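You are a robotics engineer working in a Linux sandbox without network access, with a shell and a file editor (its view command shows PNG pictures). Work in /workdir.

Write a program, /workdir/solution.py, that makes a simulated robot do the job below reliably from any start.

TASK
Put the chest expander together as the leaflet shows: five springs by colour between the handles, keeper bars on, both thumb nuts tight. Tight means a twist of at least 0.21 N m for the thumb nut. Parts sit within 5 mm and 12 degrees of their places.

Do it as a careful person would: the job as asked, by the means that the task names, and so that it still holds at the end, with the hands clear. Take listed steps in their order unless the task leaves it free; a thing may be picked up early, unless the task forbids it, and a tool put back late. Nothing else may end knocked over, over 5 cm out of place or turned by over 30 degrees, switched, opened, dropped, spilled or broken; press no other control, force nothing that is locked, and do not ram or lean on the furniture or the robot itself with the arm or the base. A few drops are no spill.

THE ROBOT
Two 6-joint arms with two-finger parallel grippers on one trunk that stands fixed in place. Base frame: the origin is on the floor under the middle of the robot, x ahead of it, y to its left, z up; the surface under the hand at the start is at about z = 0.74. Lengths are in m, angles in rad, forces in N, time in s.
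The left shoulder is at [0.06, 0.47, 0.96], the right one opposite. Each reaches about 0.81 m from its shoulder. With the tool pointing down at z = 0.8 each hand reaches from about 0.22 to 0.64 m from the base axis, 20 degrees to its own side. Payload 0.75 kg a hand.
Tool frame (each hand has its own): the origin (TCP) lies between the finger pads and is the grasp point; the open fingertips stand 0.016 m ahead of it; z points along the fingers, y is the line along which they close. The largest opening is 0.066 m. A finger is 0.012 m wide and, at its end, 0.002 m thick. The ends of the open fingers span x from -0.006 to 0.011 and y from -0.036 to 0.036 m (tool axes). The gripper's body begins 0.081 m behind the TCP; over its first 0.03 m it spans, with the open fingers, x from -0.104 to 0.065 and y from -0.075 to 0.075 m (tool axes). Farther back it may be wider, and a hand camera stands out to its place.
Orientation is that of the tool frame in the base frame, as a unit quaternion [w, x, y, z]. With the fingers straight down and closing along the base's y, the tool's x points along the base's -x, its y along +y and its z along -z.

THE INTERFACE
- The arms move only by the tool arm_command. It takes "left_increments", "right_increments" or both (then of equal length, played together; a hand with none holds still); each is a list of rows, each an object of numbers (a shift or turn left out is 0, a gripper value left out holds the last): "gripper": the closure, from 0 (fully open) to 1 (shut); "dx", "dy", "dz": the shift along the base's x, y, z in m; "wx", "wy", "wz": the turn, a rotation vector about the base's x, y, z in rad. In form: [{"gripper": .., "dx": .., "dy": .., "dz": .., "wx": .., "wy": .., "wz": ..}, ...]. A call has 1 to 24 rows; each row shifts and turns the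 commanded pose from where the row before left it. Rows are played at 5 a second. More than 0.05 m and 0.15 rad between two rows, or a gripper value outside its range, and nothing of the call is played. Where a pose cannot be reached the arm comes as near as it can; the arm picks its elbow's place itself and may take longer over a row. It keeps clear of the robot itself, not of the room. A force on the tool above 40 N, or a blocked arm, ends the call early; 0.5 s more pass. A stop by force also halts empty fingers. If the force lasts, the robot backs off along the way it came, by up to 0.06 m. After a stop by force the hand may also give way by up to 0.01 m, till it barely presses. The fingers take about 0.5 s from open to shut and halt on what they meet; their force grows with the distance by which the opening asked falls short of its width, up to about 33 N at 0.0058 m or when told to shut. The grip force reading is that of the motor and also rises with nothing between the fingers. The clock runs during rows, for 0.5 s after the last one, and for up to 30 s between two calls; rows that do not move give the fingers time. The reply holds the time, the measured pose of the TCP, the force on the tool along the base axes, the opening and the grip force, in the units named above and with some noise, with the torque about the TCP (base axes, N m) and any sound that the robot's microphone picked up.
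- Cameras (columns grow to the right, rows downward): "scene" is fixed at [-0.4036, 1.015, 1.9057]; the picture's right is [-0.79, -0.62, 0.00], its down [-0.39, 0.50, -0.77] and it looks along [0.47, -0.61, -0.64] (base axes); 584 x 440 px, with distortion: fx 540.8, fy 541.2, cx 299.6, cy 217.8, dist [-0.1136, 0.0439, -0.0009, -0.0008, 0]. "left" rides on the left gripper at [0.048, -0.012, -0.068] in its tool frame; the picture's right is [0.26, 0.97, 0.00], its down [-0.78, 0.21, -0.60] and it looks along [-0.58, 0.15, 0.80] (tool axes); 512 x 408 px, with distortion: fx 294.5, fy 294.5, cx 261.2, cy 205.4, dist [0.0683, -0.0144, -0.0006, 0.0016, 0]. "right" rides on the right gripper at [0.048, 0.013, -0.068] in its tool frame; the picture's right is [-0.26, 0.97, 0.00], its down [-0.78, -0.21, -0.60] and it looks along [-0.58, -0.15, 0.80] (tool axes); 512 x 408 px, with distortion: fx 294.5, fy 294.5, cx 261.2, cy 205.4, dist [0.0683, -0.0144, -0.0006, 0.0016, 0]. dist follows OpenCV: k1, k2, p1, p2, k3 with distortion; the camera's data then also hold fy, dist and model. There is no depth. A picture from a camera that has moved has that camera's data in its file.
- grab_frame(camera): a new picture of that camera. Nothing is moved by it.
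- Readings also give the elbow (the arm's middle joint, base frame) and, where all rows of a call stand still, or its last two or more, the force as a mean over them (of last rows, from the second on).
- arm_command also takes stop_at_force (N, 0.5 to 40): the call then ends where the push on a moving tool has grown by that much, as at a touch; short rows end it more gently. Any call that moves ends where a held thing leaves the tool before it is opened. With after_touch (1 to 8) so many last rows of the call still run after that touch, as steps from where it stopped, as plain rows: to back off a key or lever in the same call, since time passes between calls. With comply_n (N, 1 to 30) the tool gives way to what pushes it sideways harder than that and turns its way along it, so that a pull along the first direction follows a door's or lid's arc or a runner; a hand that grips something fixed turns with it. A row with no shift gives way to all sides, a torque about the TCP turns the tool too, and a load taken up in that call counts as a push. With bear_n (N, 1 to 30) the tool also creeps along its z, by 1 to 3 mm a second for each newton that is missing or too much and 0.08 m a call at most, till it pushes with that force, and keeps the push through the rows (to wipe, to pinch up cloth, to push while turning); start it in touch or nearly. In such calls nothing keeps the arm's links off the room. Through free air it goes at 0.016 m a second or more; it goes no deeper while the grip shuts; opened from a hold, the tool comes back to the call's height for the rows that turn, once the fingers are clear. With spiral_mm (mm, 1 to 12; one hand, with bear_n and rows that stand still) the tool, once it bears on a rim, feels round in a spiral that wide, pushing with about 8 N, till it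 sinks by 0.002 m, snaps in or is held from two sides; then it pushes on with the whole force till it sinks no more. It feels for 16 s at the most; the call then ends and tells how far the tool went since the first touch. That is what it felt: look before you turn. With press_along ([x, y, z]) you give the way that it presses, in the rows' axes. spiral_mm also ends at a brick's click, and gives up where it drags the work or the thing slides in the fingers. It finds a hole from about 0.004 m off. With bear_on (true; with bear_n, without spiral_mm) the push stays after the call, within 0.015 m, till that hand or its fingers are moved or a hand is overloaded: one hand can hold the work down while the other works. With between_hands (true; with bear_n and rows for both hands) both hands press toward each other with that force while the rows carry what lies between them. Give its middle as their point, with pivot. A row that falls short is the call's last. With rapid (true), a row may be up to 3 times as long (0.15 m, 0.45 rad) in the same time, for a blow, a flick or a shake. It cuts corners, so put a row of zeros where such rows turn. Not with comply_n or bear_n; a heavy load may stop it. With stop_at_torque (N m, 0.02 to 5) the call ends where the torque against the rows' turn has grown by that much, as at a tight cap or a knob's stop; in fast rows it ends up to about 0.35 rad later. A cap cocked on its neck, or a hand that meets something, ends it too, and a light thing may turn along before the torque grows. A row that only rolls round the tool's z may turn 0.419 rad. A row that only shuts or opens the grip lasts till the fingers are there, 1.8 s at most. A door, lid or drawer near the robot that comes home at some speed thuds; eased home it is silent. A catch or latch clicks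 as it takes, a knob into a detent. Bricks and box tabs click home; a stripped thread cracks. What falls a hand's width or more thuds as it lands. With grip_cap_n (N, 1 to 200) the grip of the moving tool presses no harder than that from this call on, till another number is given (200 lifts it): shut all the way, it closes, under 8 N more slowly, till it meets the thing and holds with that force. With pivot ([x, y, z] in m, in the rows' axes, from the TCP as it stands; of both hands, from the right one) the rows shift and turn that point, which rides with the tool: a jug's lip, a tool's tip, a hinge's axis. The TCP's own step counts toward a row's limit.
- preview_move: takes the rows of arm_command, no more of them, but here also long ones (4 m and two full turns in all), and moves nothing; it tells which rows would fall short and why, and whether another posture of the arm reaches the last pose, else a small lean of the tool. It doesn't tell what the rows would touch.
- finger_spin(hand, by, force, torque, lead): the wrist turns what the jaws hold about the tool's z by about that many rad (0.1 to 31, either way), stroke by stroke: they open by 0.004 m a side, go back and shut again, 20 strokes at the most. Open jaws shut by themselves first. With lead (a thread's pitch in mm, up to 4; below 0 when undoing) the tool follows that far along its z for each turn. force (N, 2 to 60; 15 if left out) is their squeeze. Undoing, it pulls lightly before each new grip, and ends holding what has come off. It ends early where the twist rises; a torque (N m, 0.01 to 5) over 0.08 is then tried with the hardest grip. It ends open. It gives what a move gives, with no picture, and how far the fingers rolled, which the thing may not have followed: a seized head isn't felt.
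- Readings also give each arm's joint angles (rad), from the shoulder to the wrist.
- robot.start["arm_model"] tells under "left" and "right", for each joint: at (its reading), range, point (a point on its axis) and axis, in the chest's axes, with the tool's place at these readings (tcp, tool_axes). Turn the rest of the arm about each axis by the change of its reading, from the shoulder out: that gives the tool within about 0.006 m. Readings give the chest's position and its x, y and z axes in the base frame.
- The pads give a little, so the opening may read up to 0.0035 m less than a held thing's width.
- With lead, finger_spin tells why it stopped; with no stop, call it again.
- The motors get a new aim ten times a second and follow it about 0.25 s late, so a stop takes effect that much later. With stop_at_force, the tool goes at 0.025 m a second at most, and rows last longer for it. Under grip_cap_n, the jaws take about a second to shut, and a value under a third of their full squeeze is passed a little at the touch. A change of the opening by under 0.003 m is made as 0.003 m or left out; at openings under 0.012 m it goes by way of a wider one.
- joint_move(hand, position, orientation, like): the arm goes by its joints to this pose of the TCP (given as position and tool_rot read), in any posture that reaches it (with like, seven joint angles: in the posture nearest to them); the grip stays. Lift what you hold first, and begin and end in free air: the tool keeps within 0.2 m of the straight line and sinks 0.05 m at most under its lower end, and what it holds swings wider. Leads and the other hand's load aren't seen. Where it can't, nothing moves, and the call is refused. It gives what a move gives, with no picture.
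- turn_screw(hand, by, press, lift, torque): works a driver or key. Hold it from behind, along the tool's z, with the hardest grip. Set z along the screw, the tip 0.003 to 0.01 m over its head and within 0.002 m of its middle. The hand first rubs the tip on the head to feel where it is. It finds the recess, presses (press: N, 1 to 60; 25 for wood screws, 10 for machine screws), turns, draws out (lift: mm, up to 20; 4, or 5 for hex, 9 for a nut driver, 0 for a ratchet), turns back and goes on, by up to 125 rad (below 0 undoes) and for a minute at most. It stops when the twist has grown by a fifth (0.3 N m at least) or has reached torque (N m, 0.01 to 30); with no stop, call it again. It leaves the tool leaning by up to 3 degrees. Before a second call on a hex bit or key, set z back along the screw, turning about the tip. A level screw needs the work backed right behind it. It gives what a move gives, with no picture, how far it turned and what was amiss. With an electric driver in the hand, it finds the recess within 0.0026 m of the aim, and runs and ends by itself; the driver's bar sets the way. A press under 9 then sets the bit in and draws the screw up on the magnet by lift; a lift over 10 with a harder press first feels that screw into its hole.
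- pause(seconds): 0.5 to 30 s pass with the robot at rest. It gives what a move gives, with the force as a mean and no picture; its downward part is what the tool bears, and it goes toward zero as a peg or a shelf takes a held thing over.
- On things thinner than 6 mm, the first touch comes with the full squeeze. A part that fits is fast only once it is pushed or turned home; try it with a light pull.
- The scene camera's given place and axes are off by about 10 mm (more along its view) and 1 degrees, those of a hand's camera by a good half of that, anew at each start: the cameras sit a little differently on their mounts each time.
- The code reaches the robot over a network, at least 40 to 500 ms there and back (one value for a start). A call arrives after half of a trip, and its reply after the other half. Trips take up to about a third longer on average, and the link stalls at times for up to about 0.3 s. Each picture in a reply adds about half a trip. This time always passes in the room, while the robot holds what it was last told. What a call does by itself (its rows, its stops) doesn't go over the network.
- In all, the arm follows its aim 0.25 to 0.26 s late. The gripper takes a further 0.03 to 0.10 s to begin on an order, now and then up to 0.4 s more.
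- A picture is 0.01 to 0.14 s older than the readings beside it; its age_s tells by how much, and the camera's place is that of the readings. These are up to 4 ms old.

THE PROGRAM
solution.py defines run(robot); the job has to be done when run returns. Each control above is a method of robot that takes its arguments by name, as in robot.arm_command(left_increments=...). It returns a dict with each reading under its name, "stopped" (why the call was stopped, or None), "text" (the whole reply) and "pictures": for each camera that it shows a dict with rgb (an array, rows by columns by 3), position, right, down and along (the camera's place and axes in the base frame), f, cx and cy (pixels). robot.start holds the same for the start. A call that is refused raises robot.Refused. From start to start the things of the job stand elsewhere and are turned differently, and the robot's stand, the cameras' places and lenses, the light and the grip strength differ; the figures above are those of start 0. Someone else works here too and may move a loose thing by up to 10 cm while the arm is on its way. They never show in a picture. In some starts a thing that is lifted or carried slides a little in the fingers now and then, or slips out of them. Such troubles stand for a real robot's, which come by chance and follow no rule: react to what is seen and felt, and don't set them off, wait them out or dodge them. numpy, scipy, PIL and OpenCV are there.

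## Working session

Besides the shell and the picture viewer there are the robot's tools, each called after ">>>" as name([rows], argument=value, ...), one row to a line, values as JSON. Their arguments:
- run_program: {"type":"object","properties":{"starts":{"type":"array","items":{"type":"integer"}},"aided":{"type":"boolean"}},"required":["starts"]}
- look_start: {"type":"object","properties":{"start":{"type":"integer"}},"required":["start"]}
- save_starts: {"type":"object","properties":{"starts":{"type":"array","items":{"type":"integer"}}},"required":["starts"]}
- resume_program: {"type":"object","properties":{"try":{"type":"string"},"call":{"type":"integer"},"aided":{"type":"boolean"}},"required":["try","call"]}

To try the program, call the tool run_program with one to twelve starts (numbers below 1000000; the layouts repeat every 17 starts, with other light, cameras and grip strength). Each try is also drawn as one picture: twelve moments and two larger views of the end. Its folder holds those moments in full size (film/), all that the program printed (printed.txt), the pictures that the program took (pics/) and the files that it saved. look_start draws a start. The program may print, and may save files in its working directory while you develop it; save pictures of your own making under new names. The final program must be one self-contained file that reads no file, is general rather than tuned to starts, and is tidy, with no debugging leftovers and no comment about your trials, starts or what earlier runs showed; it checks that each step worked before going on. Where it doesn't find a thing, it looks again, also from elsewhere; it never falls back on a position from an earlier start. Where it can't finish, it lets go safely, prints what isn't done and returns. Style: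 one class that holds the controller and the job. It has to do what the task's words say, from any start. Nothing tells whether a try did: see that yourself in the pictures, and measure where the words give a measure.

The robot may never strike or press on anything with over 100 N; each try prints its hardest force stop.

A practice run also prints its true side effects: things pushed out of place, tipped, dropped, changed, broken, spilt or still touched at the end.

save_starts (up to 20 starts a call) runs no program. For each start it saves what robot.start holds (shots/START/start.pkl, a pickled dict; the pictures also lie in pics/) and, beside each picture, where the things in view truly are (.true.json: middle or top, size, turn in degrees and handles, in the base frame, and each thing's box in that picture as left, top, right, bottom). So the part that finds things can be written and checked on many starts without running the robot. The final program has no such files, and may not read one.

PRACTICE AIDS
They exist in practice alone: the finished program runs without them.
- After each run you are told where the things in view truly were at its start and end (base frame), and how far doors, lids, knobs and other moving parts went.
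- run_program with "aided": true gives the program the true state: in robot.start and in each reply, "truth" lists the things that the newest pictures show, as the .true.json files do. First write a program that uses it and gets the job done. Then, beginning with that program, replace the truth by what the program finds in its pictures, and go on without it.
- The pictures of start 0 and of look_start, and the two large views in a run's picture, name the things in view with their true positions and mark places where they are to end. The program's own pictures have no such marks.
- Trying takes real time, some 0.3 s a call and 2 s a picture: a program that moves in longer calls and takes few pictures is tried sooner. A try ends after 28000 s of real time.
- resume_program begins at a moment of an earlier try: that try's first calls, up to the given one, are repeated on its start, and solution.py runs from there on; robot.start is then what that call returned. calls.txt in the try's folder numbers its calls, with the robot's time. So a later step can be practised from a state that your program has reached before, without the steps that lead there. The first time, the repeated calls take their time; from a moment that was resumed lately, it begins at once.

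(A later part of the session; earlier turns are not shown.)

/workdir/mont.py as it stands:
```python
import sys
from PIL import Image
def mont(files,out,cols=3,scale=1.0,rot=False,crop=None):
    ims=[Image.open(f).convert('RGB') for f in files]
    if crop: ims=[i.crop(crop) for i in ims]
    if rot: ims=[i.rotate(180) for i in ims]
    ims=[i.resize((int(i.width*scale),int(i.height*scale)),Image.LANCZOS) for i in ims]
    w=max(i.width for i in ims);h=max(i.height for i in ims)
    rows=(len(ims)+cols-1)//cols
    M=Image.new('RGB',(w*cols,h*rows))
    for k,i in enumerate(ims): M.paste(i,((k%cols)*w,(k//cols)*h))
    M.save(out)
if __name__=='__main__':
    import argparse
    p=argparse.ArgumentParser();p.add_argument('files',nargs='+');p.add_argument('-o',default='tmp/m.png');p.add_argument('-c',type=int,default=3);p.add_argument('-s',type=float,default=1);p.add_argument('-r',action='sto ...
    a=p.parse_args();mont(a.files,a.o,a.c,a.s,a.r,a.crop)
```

View /workdir/tmp/a.png

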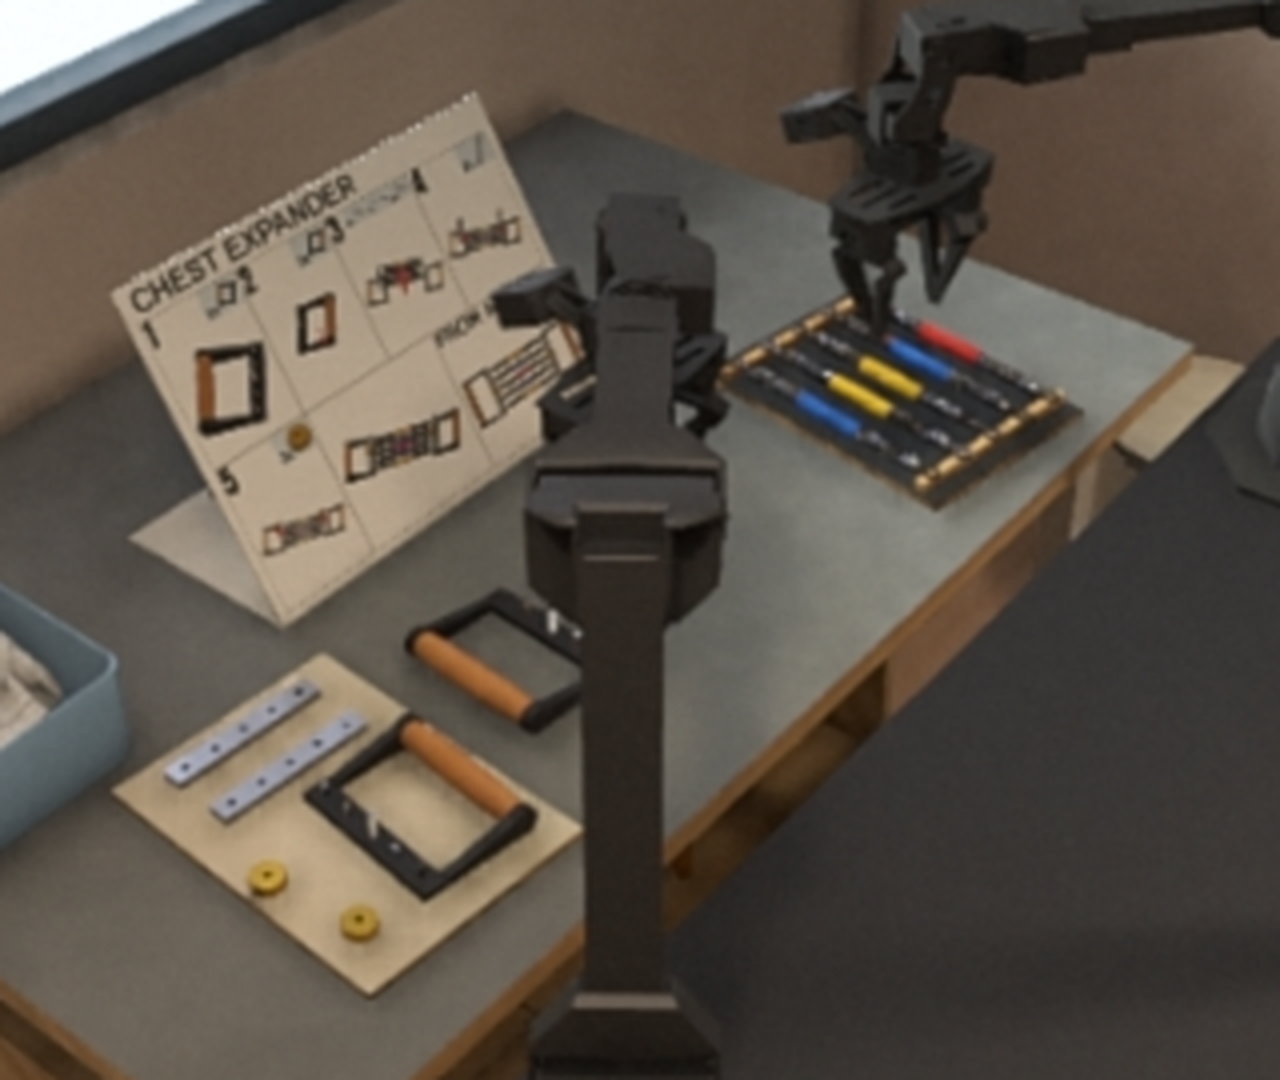

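View /workdir/tmp/b.png

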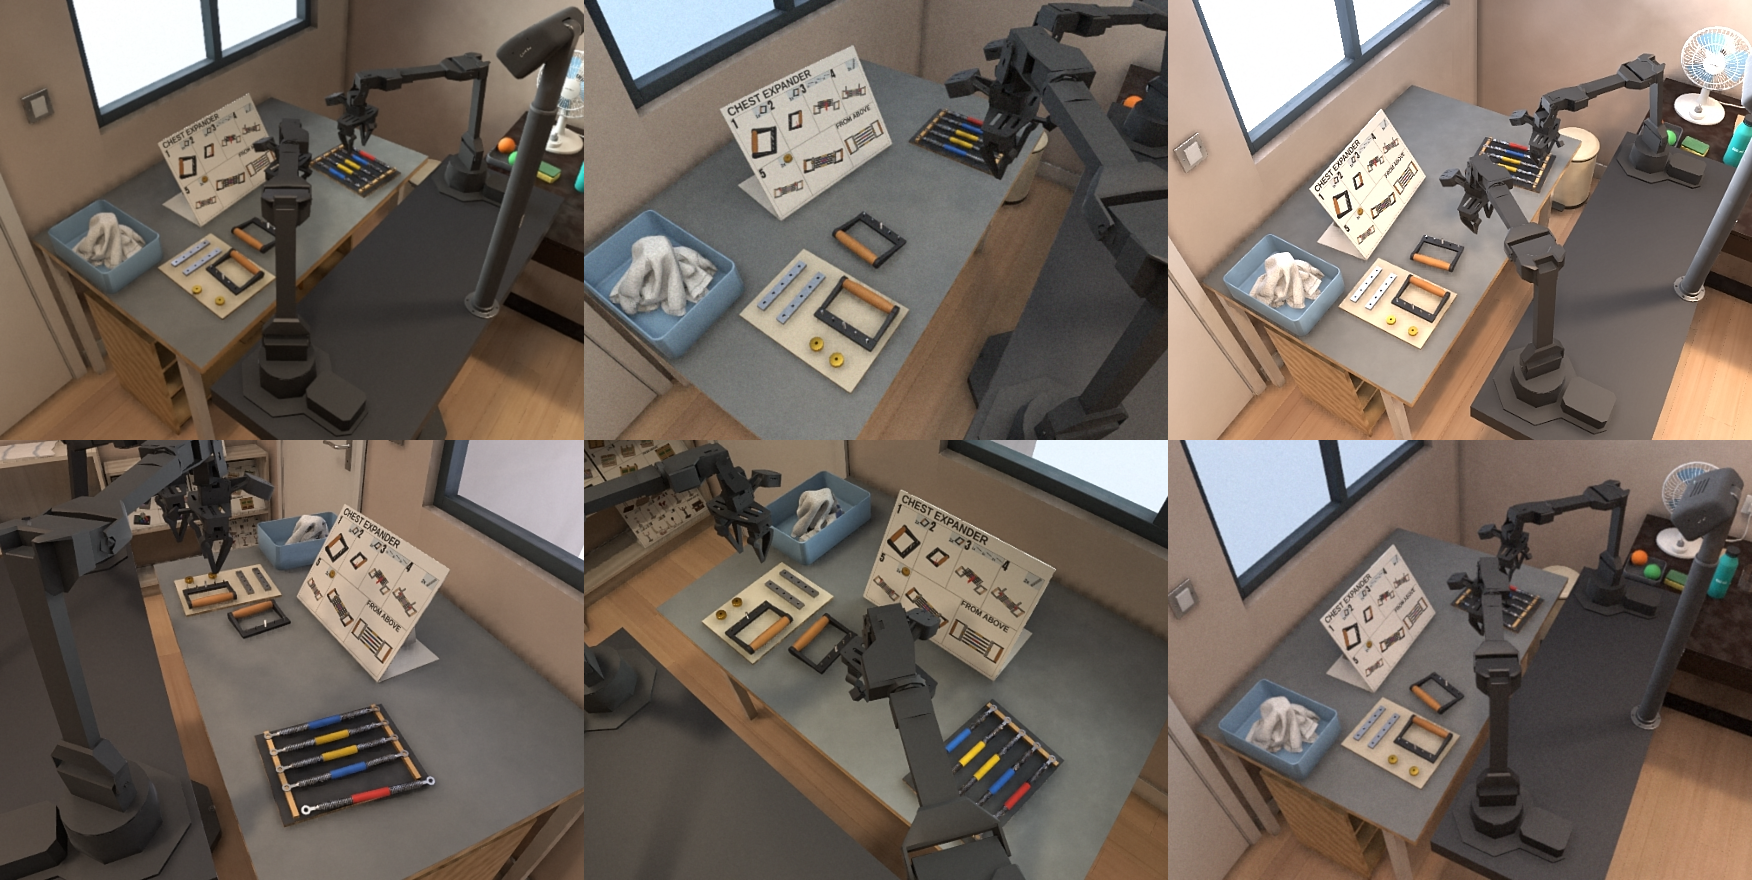

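```bash
cd /workdir; cat > devlib.py <<'E'
import numpy as np, time, json
from scipy.spatial.transform import Rotation as Rot
def q2R(q): return Rot.from_quat([q[1],q[2],q[3],q[0]]).as_matrix()
DOWN=np.diag([-1.,1,-1])
def Rz(a): return Rot.from_rotvec([0,0,a]).as_matrix()
def Ry(a): return Rot.from_rotvec([0,a,0]).as_matrix()
def Rx(a): return Rot.from_rotvec([a,0,0]).as_matrix()
D=np.radians
class Dev:
    def __init__(s,robot):
        s.r=robot; s.last=robot.start
        s.cmd={h:(np.array(s.last[h+'_position']),q2R(s.last[h+'_tool_rot'])) for h in('left','right')}
    def pose(s,h): return np.array(s.last[h+'_position']),q2R(s.last[h+'_tool_rot'])
    def move(s,h,p=None,R=None,g=None,step=0.04,astep=0.14,hold=0,**kw):
        p0,R0=s.cmd[h]
        p=p0 if p is None else np.array(p,float); R=R0 if R is None else R
        d=p-p0; w=Rot.from_matrix(R@R0.T).as_rotvec()
        n=max(1,int(np.ceil(max(np.linalg.norm(d)/step,np.linalg.norm(w)/astep))))
        row=dict(zip(('dx','dy','dz','wx','wy','wz'),map(float,np.r_[d,w]/n)))
        if g is not None: row['gripper']=g
        rows=[dict(row) for _ in range(n)]+[{'dx':0.0} for _ in range(hold)]
        for i in range(0,len(rows),24):
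            s.last=s.r.arm_command(**{h+'_increments':rows[i:i+24]},**kw)
            if s.last['stopped']: print('STOP',s.last['text']); break
        s.cmd[h]=(p,R)
        pm,Rm=s.pose(h)
        print(h,'cmd',p.round(4),'err mm',((pm-p)*1e3).round(1),'deg',np.degrees(Rot.from_matrix(Rm@R.T).as_rotvec()).round(2),'F',s.last[h+'_contact_force'],'t',s.last['clock'],'pics',list(s.last.get('pictures',{})))
        return s.last
E
cat devlib.py > solution.py; cat >> solution.py <<'E'
def run(robot):
    d=Dev(robot)
    print(robot.start.get('truth'))
    r=d.move('right',[0.35,-0.35,1.05],DOWN)
    print(r['text']); print({k:v for k,v in r.items() if k not in('text','pictures')})
    for y,z,x in((0.05,0.97,0.5),(0.03,0.95,0.58),(-0.1,0.95,0.55),(-0.1,0.88,0.55),(0.05,0.88,0.55)):
        d.move('left',[x,y,z],Ry(D(-35))@DOWN)
        r=robot.grab_frame(camera='left')
    print(r['text']);print({k:v for k,v in r.items() if k not in('text','pictures')})
    d.move('left',[0.45,0.1,0.95],DOWN)
    d.move('left',[0.47,0.03,0.83],DOWN); robot.grab_frame(camera='left')
    d.move('left',[0.52,0.27,0.83],DOWN); robot.grab_frame(camera='left')
    d.move('left',[0.38,0.33,0.83],DOWN); robot.grab_frame(camera='left')
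    d.move('right',[0.35,-0.42,0.83],DOWN); robot.grab_frame(camera='right')
E
```

```text
(no output)
```

>>> run_program(starts=[0], aided=true)

```text
start 0: the program ran to its end; ended at 28 s after 20 calls; force stops 0; side effects: none; picture: runs/002_start0/film.png
truly, at the start (base frame, m): expander handle middle [0.5, 0.074, 0.756], turned -95.0 degrees; expander handle middle [0.44, 0.247, 0.764], turned 82.0 degrees; yellow expander spring middle [0.476, -0.382, 0.759], turned -8.0 degrees; blue expander spring middle [0.482, -0.341, 0.759], turned -8.0 degrees; red expander spring middle [0.458, -0.507, 0.759], turned -8.0 degrees; blue expander spring middle [0.464, -0.465, 0.759], turned -8.0 degrees; yellow expander spring middle [0.47, -0.424, 0.759], turned -8.0 degrees; keeper bar middle [0.548, 0.274, 0.752], turned -4.0 degrees; keeper bar middle [0.603, 0.271, 0.752], turned -4.0 degrees; thumb nut middle [0.394, 0.358, 0.755], turned -94.0 degrees; thumb nut middle [0.475, 0.368, 0.755], turned -136.0 degrees; expander parts board middle [0.488, 0.279, 0.744], turned -94.0 degrees; expander spring board middle [0.47, -0.424, 0.749], turned -98.0 degrees
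truly, at the end (base frame, m): expander handle middle [0.5, 0.074, 0.756], turned -95.0 degrees; expander handle middle [0.44, 0.247, 0.764], turned 82.0 degrees; yellow expander spring middle [0.476, -0.382, 0.759], turned -8.0 degrees; blue expander spring middle [0.482, -0.341, 0.759], turned -8.0 degrees; red expander spring middle [0.458, -0.507, 0.759], turned -8.0 degrees; blue expander spring middle [0.464, -0.465, 0.759], turned -8.0 degrees; yellow expander spring middle [0.47, -0.424, 0.759], turned -8.0 degrees; keeper bar middle [0.548, 0.274, 0.752], turned -4.0 degrees; keeper bar middle [0.603, 0.271, 0.752], turned -4.0 degrees; thumb nut middle [0.394, 0.358, 0.755], turned -94.0 degrees; thumb nut middle [0.475, 0.368, 0.755], turned -136.0 degrees; expander spring board middle [0.47, -0.424, 0.749], turned -98.0 degrees; expander parts board middle [0.488, 0.279, 0.744], turned -94.0 degrees; washing basket middle [0.81, 0.427, 0.785], turned 180.0 degrees; white t-shirt middle [0.822, 0.42, 0.781], its own corners (two of the hem, then the upper outer ends) [[0.826, 0.5, 0.745], [0.845, 0.42, 0.745], [0.721, 0.403, 0.745], [0.893, 0.478, 0.747]], the middle of its top edge [0.762, 0.335, 0.746], 16% lying open
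red expander spring', 'centre': [0.458, -0.507, 0.759], 'size': [0.256, 0.016, 0.014], 'yaw': -8.0, 'tilt': 0, 'foot_top_z': [0.752, 0.766]}, {'name': 'blue expander spring', 'centre': [0.464, -0.465, 0.759], 'size': [0.256, 0.016, 0.014], 'yaw': -8.0, 'tilt': 0, 'foot_top_z': [0.752, 0.766]}, {'name': 'yellow expander spring', 'centre': [0.47, -0.424, 0.759], 'size': [0.256, 0.016, 0.014], 'yaw': -8.0, 'tilt': 0, 'foot_top_z': [0.752, 0.766]}, {'name': 'keeper bar', 'centre': [0.548, 0.274, 0.752], 'size': [0.02, 0.14, 0.009], 'yaw': -4.0, 'tilt': 0, 'foot_top_z': [0.748, 0.757]}, {'name': 'keeper bar', 'centre': [0.603, 0.271, 0.752], 'size': [0.02, 0.14, 0.009], 'yaw': -4.0, 'tilt': 0, 'foot_top_z': [0.748, 0.757]}, {'name': 'thumb nut', 'centre': [0.394, 0.358, 0.755], 'size': [0.028, 0.028, 0.015], 'yaw': -94.0, 'tilt': 0, 'foot_top_z': [0.748, 0.763]}, {'name': 'thumb nut', 'centre': [0.475, 0.368, 0.755], 'size': [0.028, 0.028, 0.015], 'yaw': -136.0, 'tilt': 0, 'foot_top_z': [0.748, 0.763]}, {'name': 'expander parts board', 'centre': [0.488, 0.279, 0.744], 'size': [0.21, 0.29, 0.008], 'yaw': -94.0, 'tilt': 0, 'foot_top_z': [0.74, 0.748]}, {'name': 'expander leaflet', 'centre': [0.772, -0.053, 0.873], 'size': [0.42, 0.193, 0.265], 'yaw': -90.0, 'tilt': 0, 'foot_top_z': [0.74, 1.005]}, {'name': 'expander spring board', 'centre': [0.47, -0.424, 0.749], 'size': [0.21, 0.29, 0.018], 'yaw': -98.0, 'tilt': 0, 'foot_top_z': [0.74, 0.758]}, {'name': 'white t-shirt', 'centre': [0.822, 0.42, 0.781], 'corners': [[0.727, 0.455, 0.749], [0.748, 0.33, 0.755], [0.897, 0.365, 0.747], [0.885, 0.519, 0.762]], 'top_z': 0.878, 'own_corners': [[0.826, 0.5, 0.745], [0.845, 0.42, 0.745], [0.721, 0.403, 0.745], [0.893, 0.478, 0.747]], 'lies_open': 0.16, 'neck': [0.762, 0.335, 0.746]}, {'name':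 'washing basket', 'centre': [0.81, 0.427, 0.785], 'size': [0.3, 0.21, 0.09], 'yaw': 180.0, 'tilt': 0, 'foot_top_z': [0.74, 0.83]}]}
left cmd [0.45 0.1  0.95] err mm [ 11.6 132.1  -9.7] deg [ 0.34  1.38 -0.34] F [-0.1, -1.1, -5.5] t 16.3 pics []
left cmd [0.47 0.03 0.83] err mm [  8.4 135.7   0.6] deg [-0.34  0.69 -0.23] F [-11.0, 9.1, 1.4] t 18.2 pics []
left cmd [0.52 0.27 0.83] err mm [ 10.2 131.   -5. ] deg [-0.92  1.15  0.23] F [10.4, -2.6, -4.0] t 21.4 pics []
left cmd [0.38 0.33 0.83] err mm [ 11.7 130.1   4.7] deg [-1.26  0.57 -0.23] F [7.8, -1.1, -3.0] t 24.1 pics []
right cmd [ 0.35 -0.42  0.83] err mm [-2.4 -1.1  6.6] deg [ 0.69 -0.46  0.11] F [0.6, 1.3, 4.3] t 27.2 pics []
```

```bash
cd /workdir; ls -R runs/002_start0; cat runs/002_start0/calls.txt; cut -c1-900 runs/002_start0/printed.txt
```

```text
runs/002_start0:
calls.txt
film
film.png
pics
printed.txt
solution.py

runs/002_start0/film:
00_0s.png
01_0s.png
02_7s.png
03_7s.png
04_13s.png
05_13s.png
06_19s.png
07_19s.png
08_24s.png
09_24s.png
10_28s.png
11_28s.png

runs/002_start0/pics:
000_left.json
000_left.png
000_right.json
000_right.png
000_scene.json
000_scene.png
003_left.json
003_left.png
006_left.json
006_left.png
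008_left.json
008_left.png
010_left.json
010_left.png
013_left.json
013_left.png
016_left.json
016_left.png
019_left.json
019_left.png
022_left.json
022_left.png
024_right.json
024_right.png
1 1.8 s arm_command
2 3.9 s arm_command
3 4.5 s grab_frame
4 6.5 s arm_command
5 7.0 s grab_frame
6 8.6 s arm_command
7 9.1 s grab_frame
8 10.9 s arm_command
9 11.4 s grab_frame
10 13.5 s arm_command
11 14.0 s grab_frame
12 16.3 s arm_command
13 18.2 s arm_command
14 18.7 s grab_frame
15 21.4 s arm_command
16 22.0 s grab_frame
17 24.1 s arm_command
18 24.7 s grab_frame
19 27.2 s arm_command
20 27.7 s grab_frame
[{'name': 'expander handle', 'centre': [0.5, 0.074, 0.756], 'size': [0.11, 0.144, 0.033], 'yaw': -95.0, 'tilt': 0, 'foot_top_z': [0.74, 0.773]}, {'name': 'expander handle', 'centre': [0.44, 0.247, 0.764], 'size': [0.11, 0.144, 0.033], 'yaw': 82.0, 'tilt': 0, 'foot_top_z': [0.748, 0.781]}, {'name': 'yellow expander spring', 'centre': [0.476, -0.382, 0.759], 'size': [0.256, 0.016, 0.014], 'yaw': -8.0, 'tilt': 0, 'foot_top_z': [0.752, 0.766]}, {'name': 'blue expander spring', 'centre': [0.482, -0.341, 0.759], 'size': [0.256, 0.016, 0.014], 'yaw': -8.0, 'tilt': 0, 'foot_top_z': [0.752, 0.766]}, {'name': 'red expander spring', 'centre': [0.458, -0.507, 0.759], 'size': [0.256, 0.016, 0.014], 'yaw': -8.0, 'tilt': 0, 'foot_top_z': [0.752, 0.766]}, {'name': 'blue expander spring', 'centre': [0.464, -0.465, 0.759], 'size': [0.256, 0.016, 0.014], 'yaw': -8.0, 'tilt': 0, 'foot_top_z': [0.752, 0.766]
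right cmd [ 0.35 -0.35  1.05] err mm [0.2 2.6 3.2] deg [ 0.23  0.23 -0.23] F [8.2, 3.5, 2.3] t 1.8 pics []
clock: 1.8
left_position: [0.3339, 0.1154, 1.0157]
left_tool_rot: [-0.008, 0.002, 1.0, 0.01]
left_contact_force: [2.0, -2.4, 1.5]
left_moment: [0.1, 0.07, 0.0]
left_grip_width: 0.066
left_gripper_force: 0.1
left_joint angles: [0.913, 0.33, 0.0, 1.272, 0.002, 1.564, 0.909]
left_elbow: [0.1538, 0.349, 1.225]
right_position: [0.3502, -0.3474, 1.0532]
right_tool_rot: [-0.002, 0.002, 1.0, 0.002]
right_contact_force: [8.2, 3.5, 2.3]
right_moment: [-0.09, 0.04, -0.14]
right_grip_width: 0.066
right_gripper_force: 0.0
right_joint angles: [0.396, -0.145, 0.0, 1.758, 0.005, 1.531, 0.4]
right_elbow: [0.0738, -0.464, 1.2651]
right joints allow a turn about the tool's z of: [2.618, -3.316]
chest position: [0.0, 0.0, 0.9599]
chest axes: [[1.0, 0.0, 0.0], [0.0, 1.0, 0.0], [0.0, 0.0, 1.0]]
{'stopped': None, 'clock': 1.8, 'left_position': [0.3339, 0.1154, 1.0157], 'left_tool_rot': [-0.008, 0.002, 1.0, 0.01], 'left_contact_force': [2.0, -2.4, 1.5], 'left_moment': [0.1, 0.07, 0.0], 'left_grip_width': 0.066, 'left_gripper_force': 0.1, 'left_joint angles': [0.913, 0.33, 0.0, 1.272, 0.002, 1.564, 0.909], 'left_elbow': [0.1538, 0.349, 1.225], 'right_position': [0.3502, -0.3474, 1.0532], 'right_tool_rot': [-0.002, 0.002, 1.0, 0.002], 'right_contact_force': [8.2, 3.5, 2.3], 'right_moment': [-0.09, 0.04, -0.14], 'right_grip_width': 0.066, 'right_gripper_force': 0.0, 'right_joint angles': [0.396, -0.145, 0.0, 1.758, 0.005, 1.531, 0.4], 'right_elbow': [0.0738, -0.464, 1.2651], "right joints allow a turn about the tool's z of": [2.618, -3.316], 'chest position': [0.0, 0.0, 0.9599], 'chest axes': [[1.0, 0.0, 0.0], [0.0, 1.0, 0.0], [0.0, 0.0, 1.0]], 'truth': [{'name': 'expander handle', 
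left cmd [0.5  0.05 0.97] err mm [-5.9  0.5 -5.1] deg [ 0.31  1.03 -0.98] F [-10.9, 13.0, -1.9] t 3.9 pics []
left cmd [0.58 0.03 0.95] err mm [-16.9   0.4   0.4] deg [-0.13  0.2  -1.12] F [-9.0, 8.8, -1.4] t 6.5 pics []
left cmd [ 0.55 -0.1   0.95] err mm [ 13.3 130.6  -1. ] deg [-0.12  0.31 -0.76] F [-2.4, 1.9, 1.9] t 8.6 pics []
left cmd [ 0.55 -0.1   0.88] err mm [ 10.2 132.9 -18.4] deg [ 0.75  1.28 -0.85] F [16.9, -19.0, -2.6] t 10.9 pics []
left cmd [0.55 0.05 0.88] err mm [  9.8 130.1  -9.7] deg [-0.01  1.17 -0.36] F [10.9, -8.3, -3.3] t 13.5 pics []
taken
{'stopped': None, 'taken': '', 'truth': [{'name': 'expander handle', 'centre': [0.5, 0.074, 0.756], 'size': [0.11, 0.144, 0.033], 'yaw': -95.0, 'tilt': 0, 'foot_top_z': [0.74, 0.773]}, {'name': 'expander handle', 'centre': [0.44, 0.247, 0.764], 'size': [0.11, 0.144, 0.033], 'yaw': 82.0, 'tilt': 0, 'foot_top_z': [0.748, 0.781]}, {'name': 'yellow expander spring', 'centre': [0.476, -0.382, 0.759], 'size': [0.256, 0.016, 0.014], 'yaw': -8.0, 'tilt': 0, 'foot_top_z': [0.752, 0.766]}, {'name': 'blue expander spring', 'centre': [0.482, -0.341, 0.759], 'size': [0.256, 0.016, 0.014], 'yaw': -8.0, 'tilt': 0, 'foot_top_z': [0.752, 0.766]}, {'name': 'red expander spring', 'centre': [0.458, -0.507, 0.759], 'size': [0.256, 0.016, 0.014], 'yaw': -8.0, 'tilt': 0, 'foot_top_z': [0.752, 0.766]}, {'name': 'blue expander spring', 'centre': [0.464, -0.465, 0.759], 'size': [0.256, 0.016, 0.014], 'yaw': -8.0,
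left cmd [0.45 0.1  0.95] err mm [ 11.6 132.1  -9.7] deg [ 0.34  1.38 -0.34] F [-0.1, -1.1, -5.5] t 16.3 pics []
left cmd [0.47 0.03 0.83] err mm [  8.4 135.7   0.6] deg [-0.34  0.69 -0.23] F [-11.0, 9.1, 1.4] t 18.2 pics []
left cmd [0.52 0.27 0.83] err mm [ 10.2 131.   -5. ] deg [-0.92  1.15  0.23] F [10.4, -2.6, -4.0] t 21.4 pics []
left cmd [0.38 0.33 0.83] err mm [ 11.7 130.1   4.7] deg [-1.26  0.57 -0.23] F [7.8, -1.1, -3.0] t 24.1 pics []
right cmd [ 0.35 -0.42  0.83] err mm [-2.4 -1.1  6.6] deg [ 0.69 -0.46  0.11] F [0.6, 1.3, 4.3] t 27.2 pics []
```

```bash
cd /workdir; python3 mont.py runs/002_start0/pics/{003,006,008,010}_left.png -c 2 -s 1.8 -r -o tmp/a.png; python3 mont.py runs/002_start0/pics/{013,016,019,022}_left.png runs/002_start0/pics/024_right.png -c 3 -s 1.3 -r -o tmp/b.png
```

```text
(no output)
```

View /workdir/tmp/a.png

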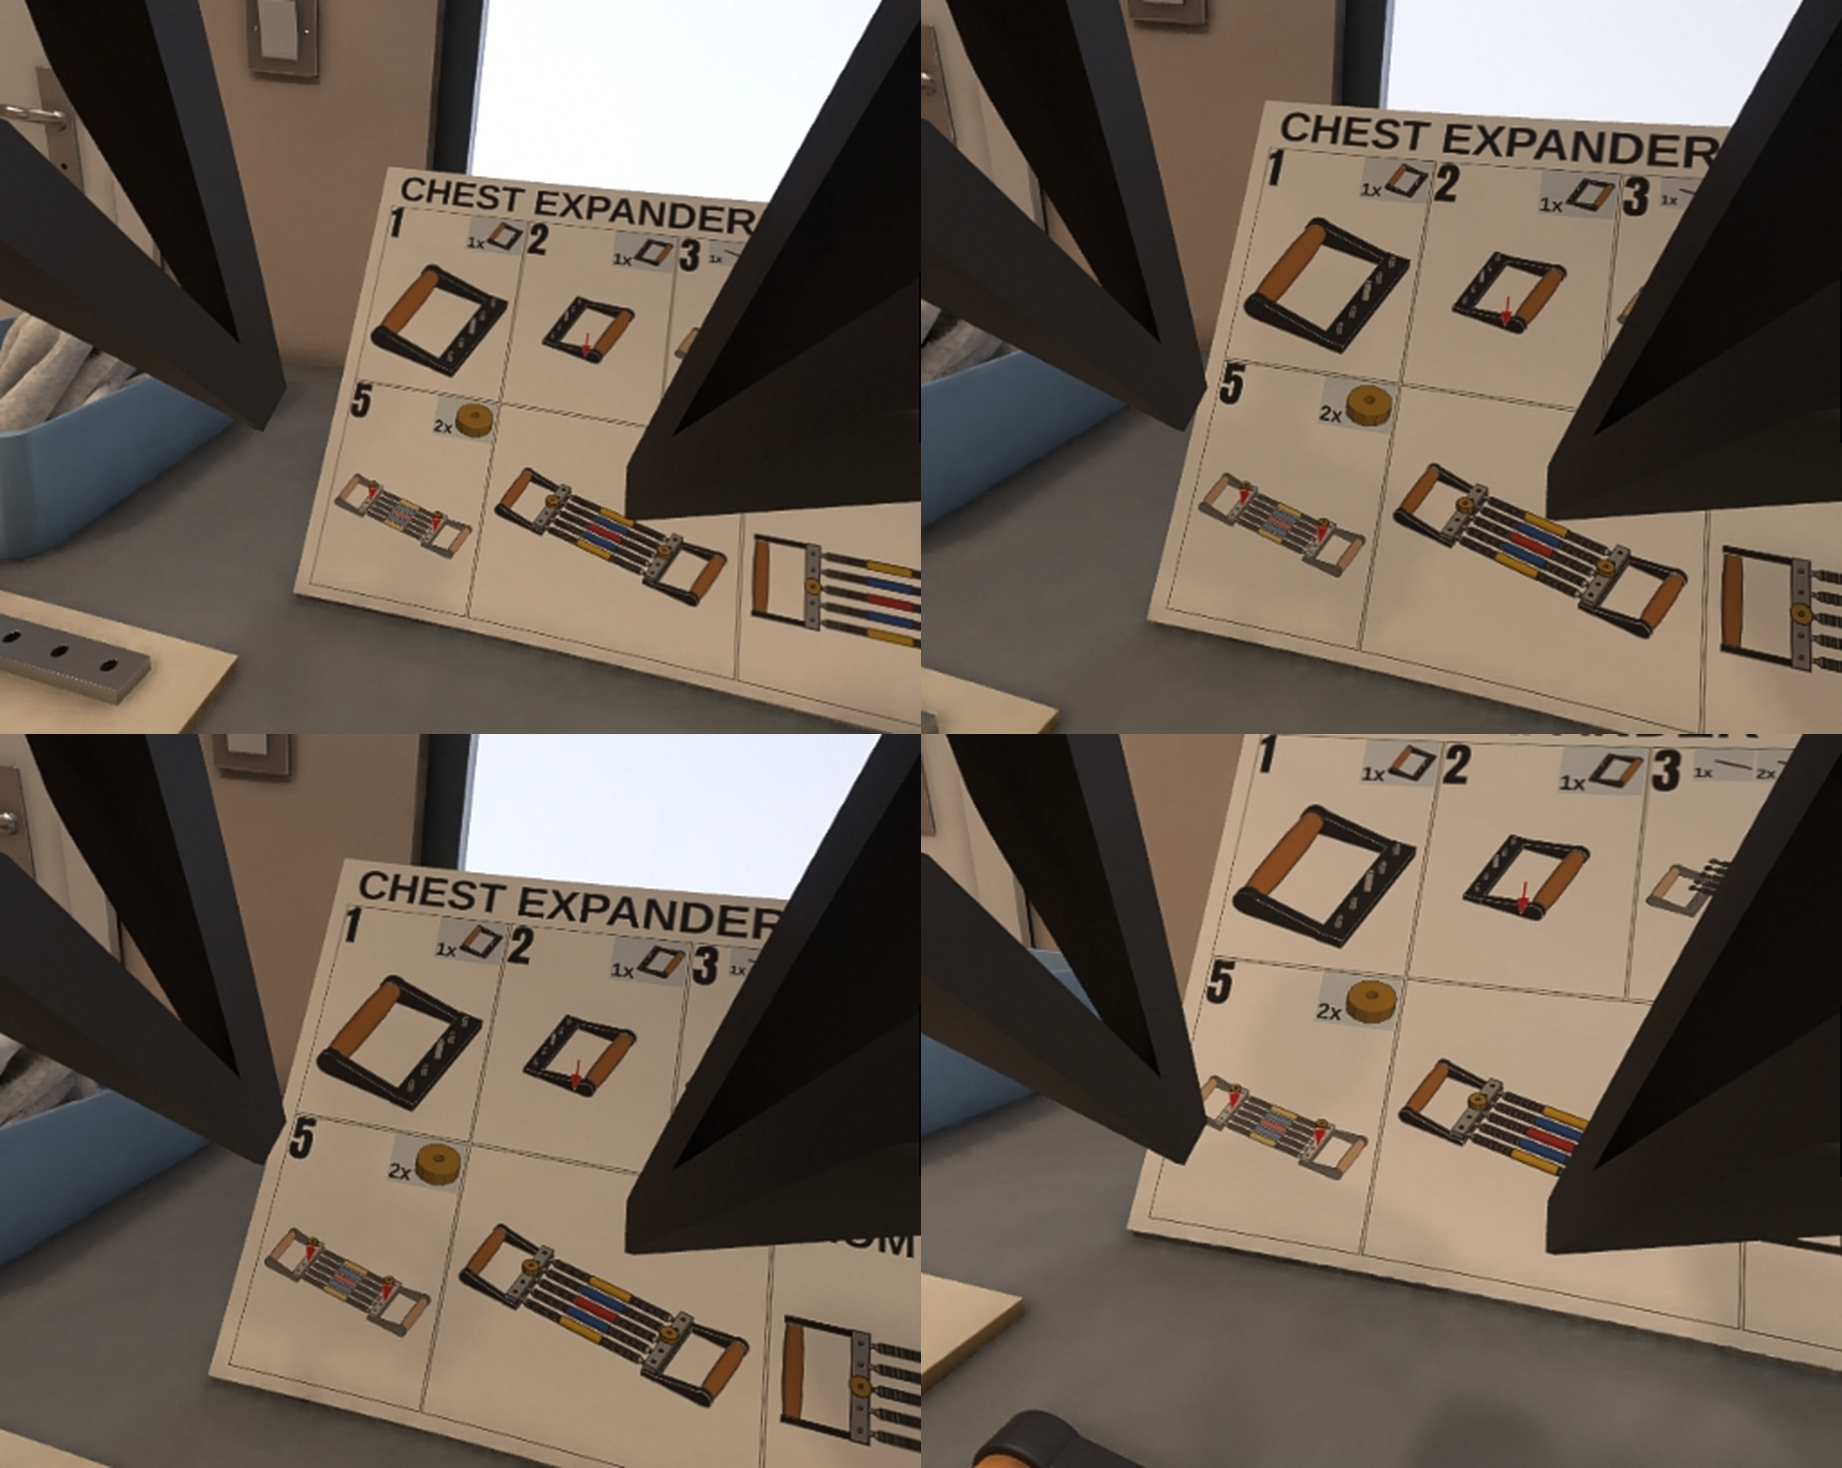

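View /workdir/tmp/b.png

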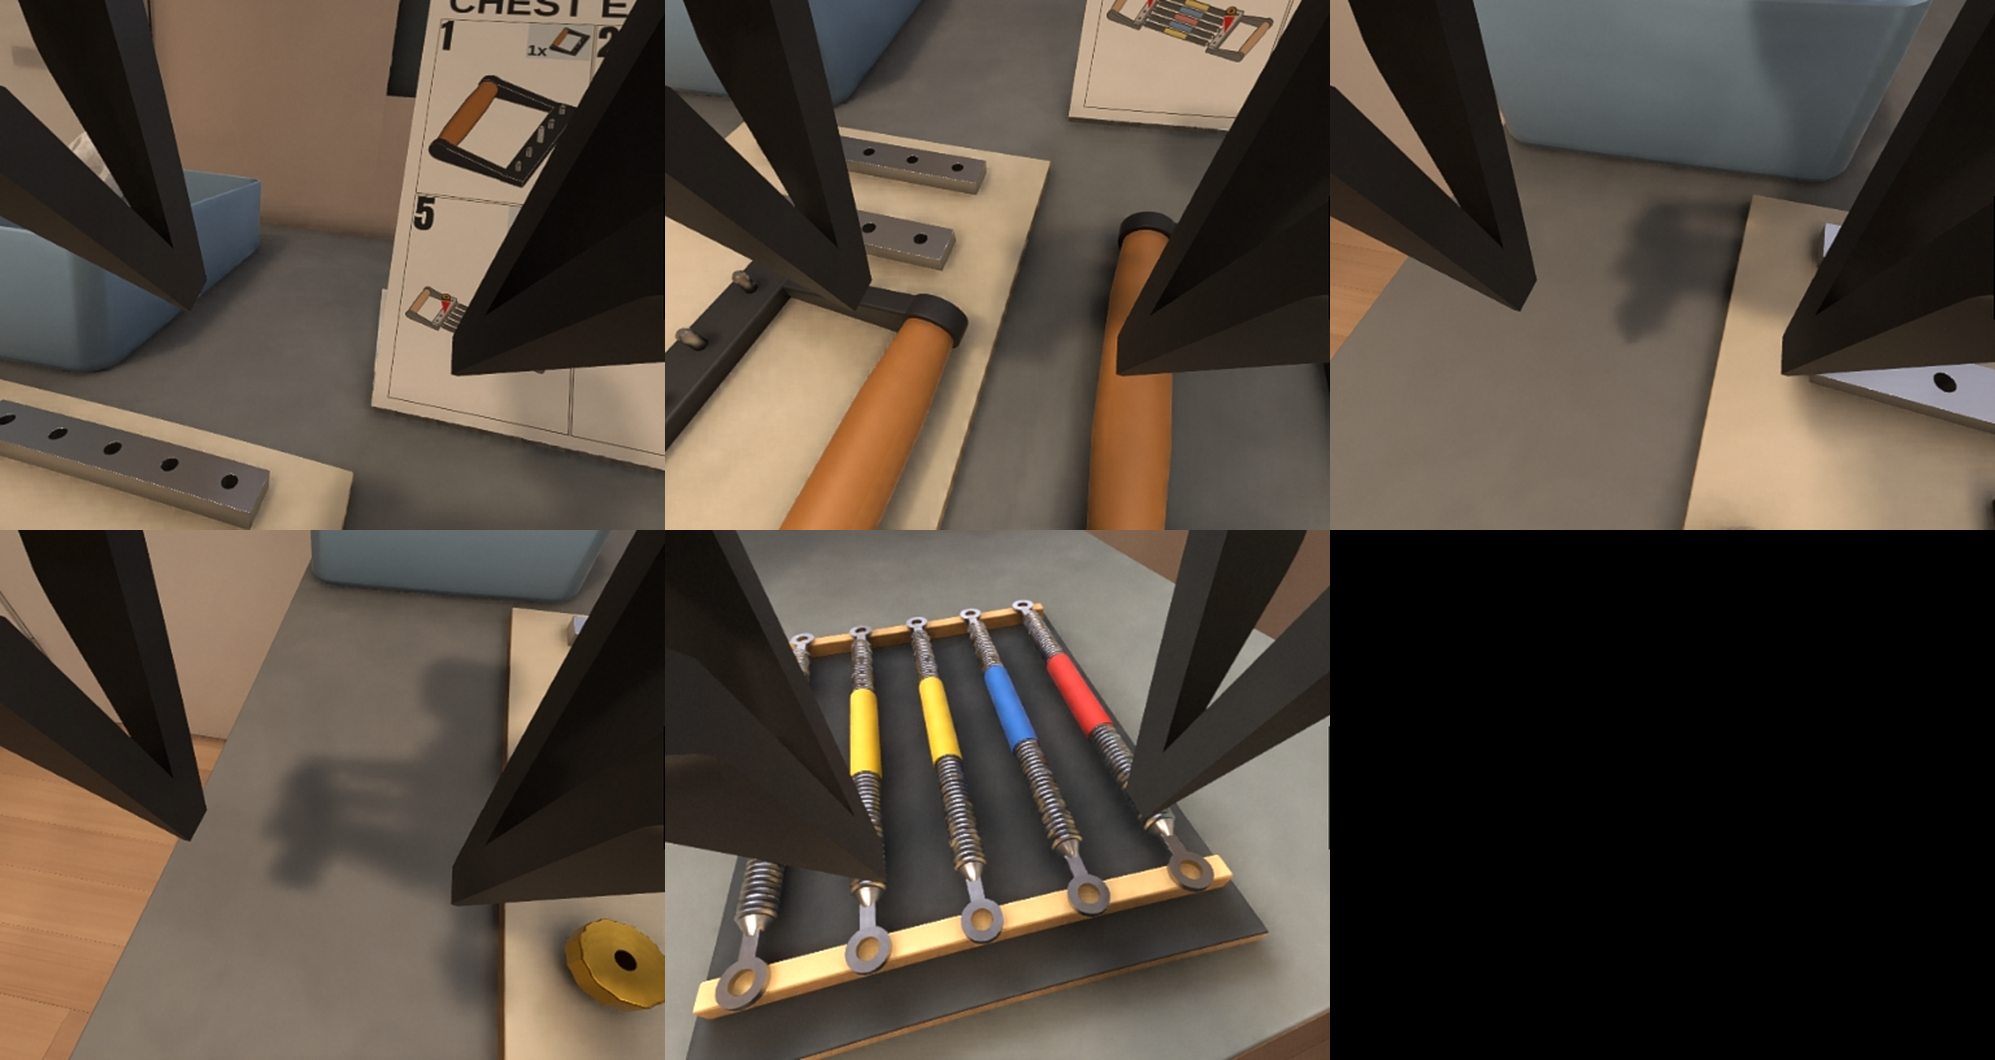

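View /workdir/runs/002_start0/film.png

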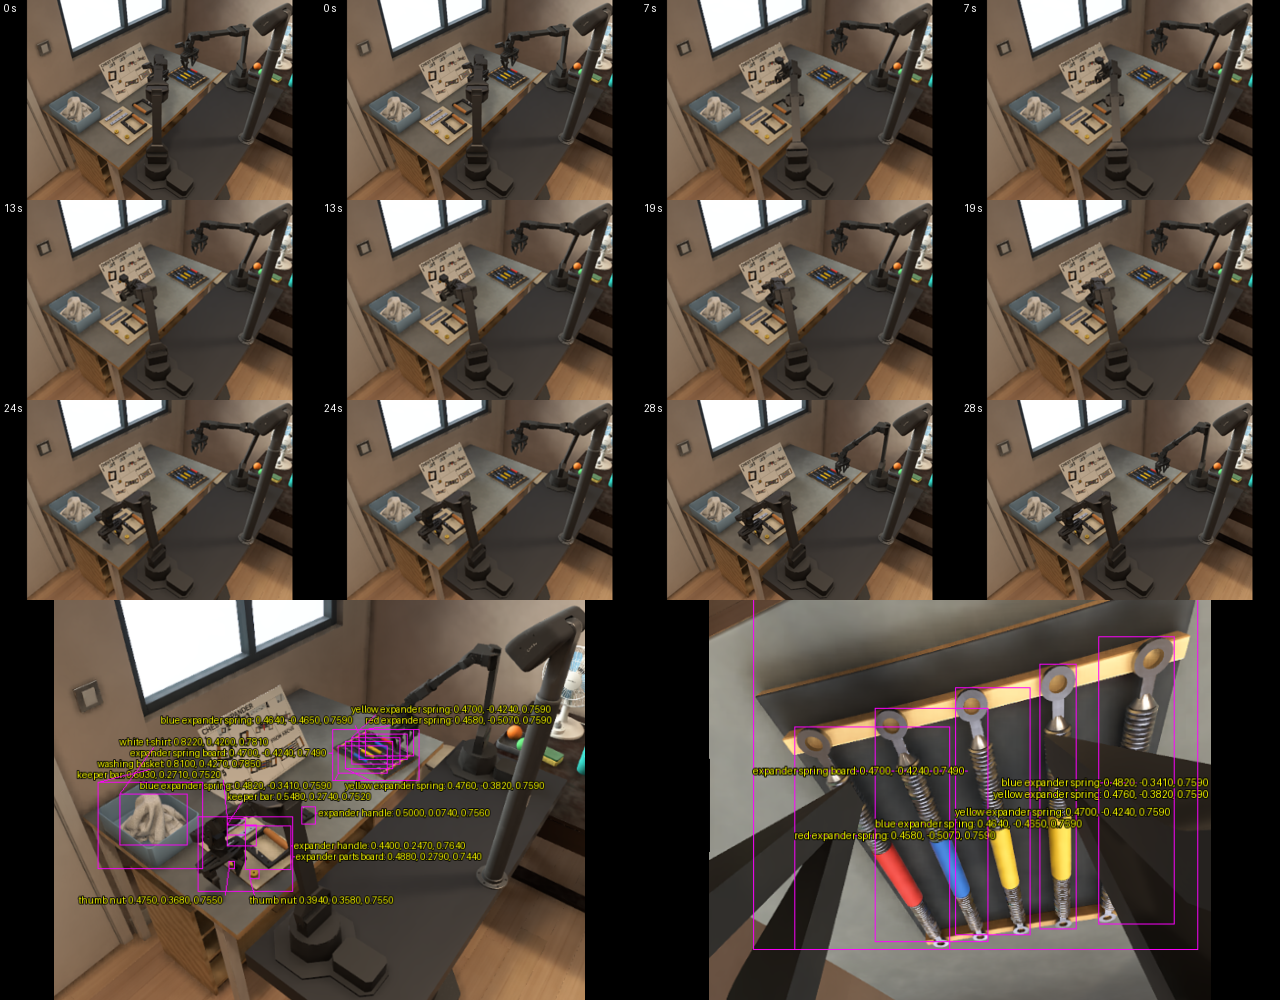

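```bash
cd /workdir; cat > kin.py <<'E'
import numpy as np
from scipy.spatial.transform import Rotation as Rot
JI=[0,1,3,4,5,6]
def rv(w): return Rot.from_rotvec(w).as_matrix()
def vr(R): return Rot.from_matrix(R).as_rotvec()
class Kin:
    def __init__(s,start,h):
        m=start['arm_model'][h]; c=np.array(start['chest position']); A=np.array(start['chest axes']).T
        s.at=np.array(m['at'])[JI]; s.rng=np.array(m['range'])[JI]
        s.pt=np.array(m['point'])[JI]@A.T+c; ax=np.array(m['axis'])[JI]@A.T; s.ax=ax/np.linalg.norm(ax,axis=1)[:,None]
        s.p0=A@np.array(m['tcp'])+c; s.R0=Rot.from_matrix(A@np.array(m['tool_axes']).T).as_matrix()
    def fk(s,q,jac=False):
        R=np.eye(3);t=np.zeros(3);P=[];X=[]
        for i in range(6):
            P.append(R@s.pt[i]+t);X.append(R@s.ax[i])
            Ri=rv(s.ax[i]*(q[i]-s.at[i])); t=R@(s.pt[i]-Ri@s.pt[i])+t; R=R@Ri
        p=R@s.p0+t; Rt=R@s.R0
        if not jac: return p,Rt
        P=np.array(P);X=np.array(X)
        return p,Rt,np.vstack([np.cross(X,p-P).T,X.T]),P
    def ik(s,p,R,q):
        q=np.array(q,float)
        for _ in range(60):
            pp,RR,J,_=s.fk(q,True); e=np.r_[p-pp,vr(R@RR.T)]
            if np.abs(e).max()<1e-6: break
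            dq=np.linalg.solve(J.T@J+1e-6*np.eye(6),J.T@e); dq*=min(1,0.3/np.abs(dq).max())
            q=np.clip(q+dq,s.rng[:,0],s.rng[:,1])
        return q,np.abs(e).max()<1e-4
E
python3 - <<'E'
import pickle,numpy as np
from kin import *
for st in (0,1,5,11):
  d=pickle.load(open(f'shots/{st}/start.pkl','rb'))
  print(st,d['chest position'],d['left_position'],d['right_position'])
  for h in('left','right'):
    k=Kin(d,h)
    p,R,J,P=k.fk(np.zeros(6),True)
    if st<2: print(h,p.round(4),R.round(3).tolist(),P.round(4).tolist(),J[3:].T.round(3).tolist())
    c=d['pictures'][h]; from devlib import q2R
    Rt=q2R(d[h+'_tool_rot']); print('  cam',(Rt.T@(c['position']-d[h+'_position'])).round(4),(Rt.T@c['along']).round(3),(Rt.T@c['right']).round(3),c['f'],c['fy'],c['cx'],c['cy'],c['dist'],c['rgb'].shape)
  c=d['pictures']['scene'];print('  scene',c['position'],c['f'],c['rgb'].shape)
E
```

```text
0 [0.0, 0.0, 0.9599] [0.3339, 0.1153, 1.0158] [0.3111, -0.1685, 1.0429]
left [0.1195 0.4699 1.7595] [[1.0, 0.001, -0.001], [-0.001, 1.0, -0.0], [0.001, 0.0, 1.0]] [[0.06, 0.47, 0.9119], [0.06, 0.47, 0.9599], [0.1196, 0.47, 1.2599], [0.1195, 0.47, 1.4599], [0.1196, 0.47, 1.5598], [0.1196, 0.4699, 1.6646]] [[0.0, 0.0, -1.0], [-0.0, 1.0, 0.0], [-0.0, 1.0, -0.0], [0.0, 0.0, -1.0], [-0.0, 1.0, 0.0], [0.0, 0.0, -1.0]]
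  cam [ 0.0467 -0.0127 -0.0686] [-0.577  0.153  0.803] [ 0.256  0.967 -0.   ] 294.5 294.5 261.2 205.4 [ 0.0683 -0.0144 -0.0006  0.0016  0.    ] (408, 512, 3)
right [ 0.1196 -0.47    1.7596] [[1.0, -0.001, -0.001], [0.001, 1.0, 0.0], [0.001, -0.0, 1.0]] [[0.06, -0.47, 0.9118], [0.06, -0.47, 0.9599], [0.1196, -0.47, 1.2599], [0.1196, -0.47, 1.4599], [0.1196, -0.47, 1.5598], [0.1196, -0.47, 1.6645]] [[0.0, 0.0, 1.0], [0.0, 1.0, 0.0], [0.0, 1.0, -0.0], [0.0, 0.0, 1.0], [0.0, 1.0, -0.0], [0.0, 0.0, 1.0]]
  cam [ 0.0475  0.012  -0.0688] [-0.576 -0.151  0.804] [-0.256  0.967 -0.002] 294.5 294.5 261.2 205.4 [ 0.0683 -0.0144 -0.0006  0.0016  0.    ] (408, 512, 3)
  scene [-0.4036  1.015   1.9057] 540.8 (440, 584, 3)
1 [0.0002, -0.0, 0.96] [0.3118, 0.1684, 1.0755] [0.3439, -0.0756, 1.0263]
left [0.1198 0.47   1.7598] [[1.0, 0.001, -0.001], [-0.001, 1.0, 0.0], [0.001, -0.0, 1.0]] [[0.0602, 0.47, 0.912], [0.0602, 0.47, 0.96], [0.1198, 0.4699, 1.26], [0.1198, 0.4701, 1.46], [0.1199, 0.47, 1.56], [0.1199, 0.47, 1.6647]] [[0.0, 0.0, -1.0], [-0.0, 1.0, 0.0], [-0.0, 1.0, -0.0], [-0.0, -0.0, -1.0], [-0.0, 1.0, -0.0], [-0.0, 0.0, -1.0]]
  cam [ 0.0477 -0.0119 -0.0686] [-0.578  0.153  0.802] [ 0.256  0.967 -0.   ] 294.5 294.5 261.2 205.4 [ 0.0683 -0.0144 -0.0006  0.0016  0.    ] (408, 512, 3)
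right [ 0.1197 -0.47    1.7597] [[1.0, -0.001, -0.001], [0.001, 1.0, -0.0], [0.001, 0.0, 1.0]] [[0.0602, -0.47, 0.9119], [0.0602, -0.47, 0.96], [0.1198, -0.47, 1.26], [0.1198, -0.47, 1.46], [0.1198, -0.47, 1.56], [0.1197, -0.4701, 1.6647]] [[0.0, 0.0, 1.0], [0.0, 1.0, 0.0], [0.0, 1.0, -0.0], [0.0, 0.0, 1.0], [-0.0, 1.0, -0.0], [0.0, -0.0, 1.0]]
  cam [ 0.0474  0.0128 -0.0686] [-0.578 -0.152  0.802] [-0.257  0.966 -0.002] 294.5 294.5 261.2 205.4 [ 0.0683 -0.0144 -0.0006  0.0016  0.    ] (408, 512, 3)
  scene [0.1985 0.7173 1.5141] 411.0 (440, 584, 3)
5 [0.0, -0.0001, 0.9601] [0.279, 0.0781, 1.0721] [0.3049, -0.1794, 1.0673]
  cam [ 0.0483 -0.0128 -0.0685] [-0.576  0.151  0.803] [0.255 0.967 0.001] 294.5 294.5 261.2 205.4 [ 0.0683 -0.0144 -0.0006  0.0016  0.    ] (408, 512, 3)
  cam [ 0.0475  0.0128 -0.0686] [-0.576 -0.153  0.803] [-0.257  0.966  0.   ] 294.5 294.5 261.2 205.4 [ 0.0683 -0.0144 -0.0006  0.0016  0.    ] (408, 512, 3)
  scene [-0.1582  1.0528  2.1051] 540.8 (440, 584, 3)
11 [0.0001, 0.0001, 0.9602] [0.3076, 0.7325, 0.9701] [0.3347, -0.1111, 1.0304]
  cam [ 0.0486 -0.0129 -0.0684] [-0.577  0.154  0.802] [ 0.256  0.967 -0.001] 294.5 294.5 261.2 205.4 [ 0.0683 -0.0144 -0.0006  0.0016  0.    ] (408, 512, 3)
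  cam [ 0.048   0.0128 -0.0686] [-0.577 -0.153  0.802] [-0.256  0.967  0.   ] 294.5 294.5 261.2 205.4 [ 0.0683 -0.0144 -0.0006  0.0016  0.    ] (408, 512, 3)
  scene [0.1709 0.8797 1.6357] 499.0 (440, 584, 3)
```

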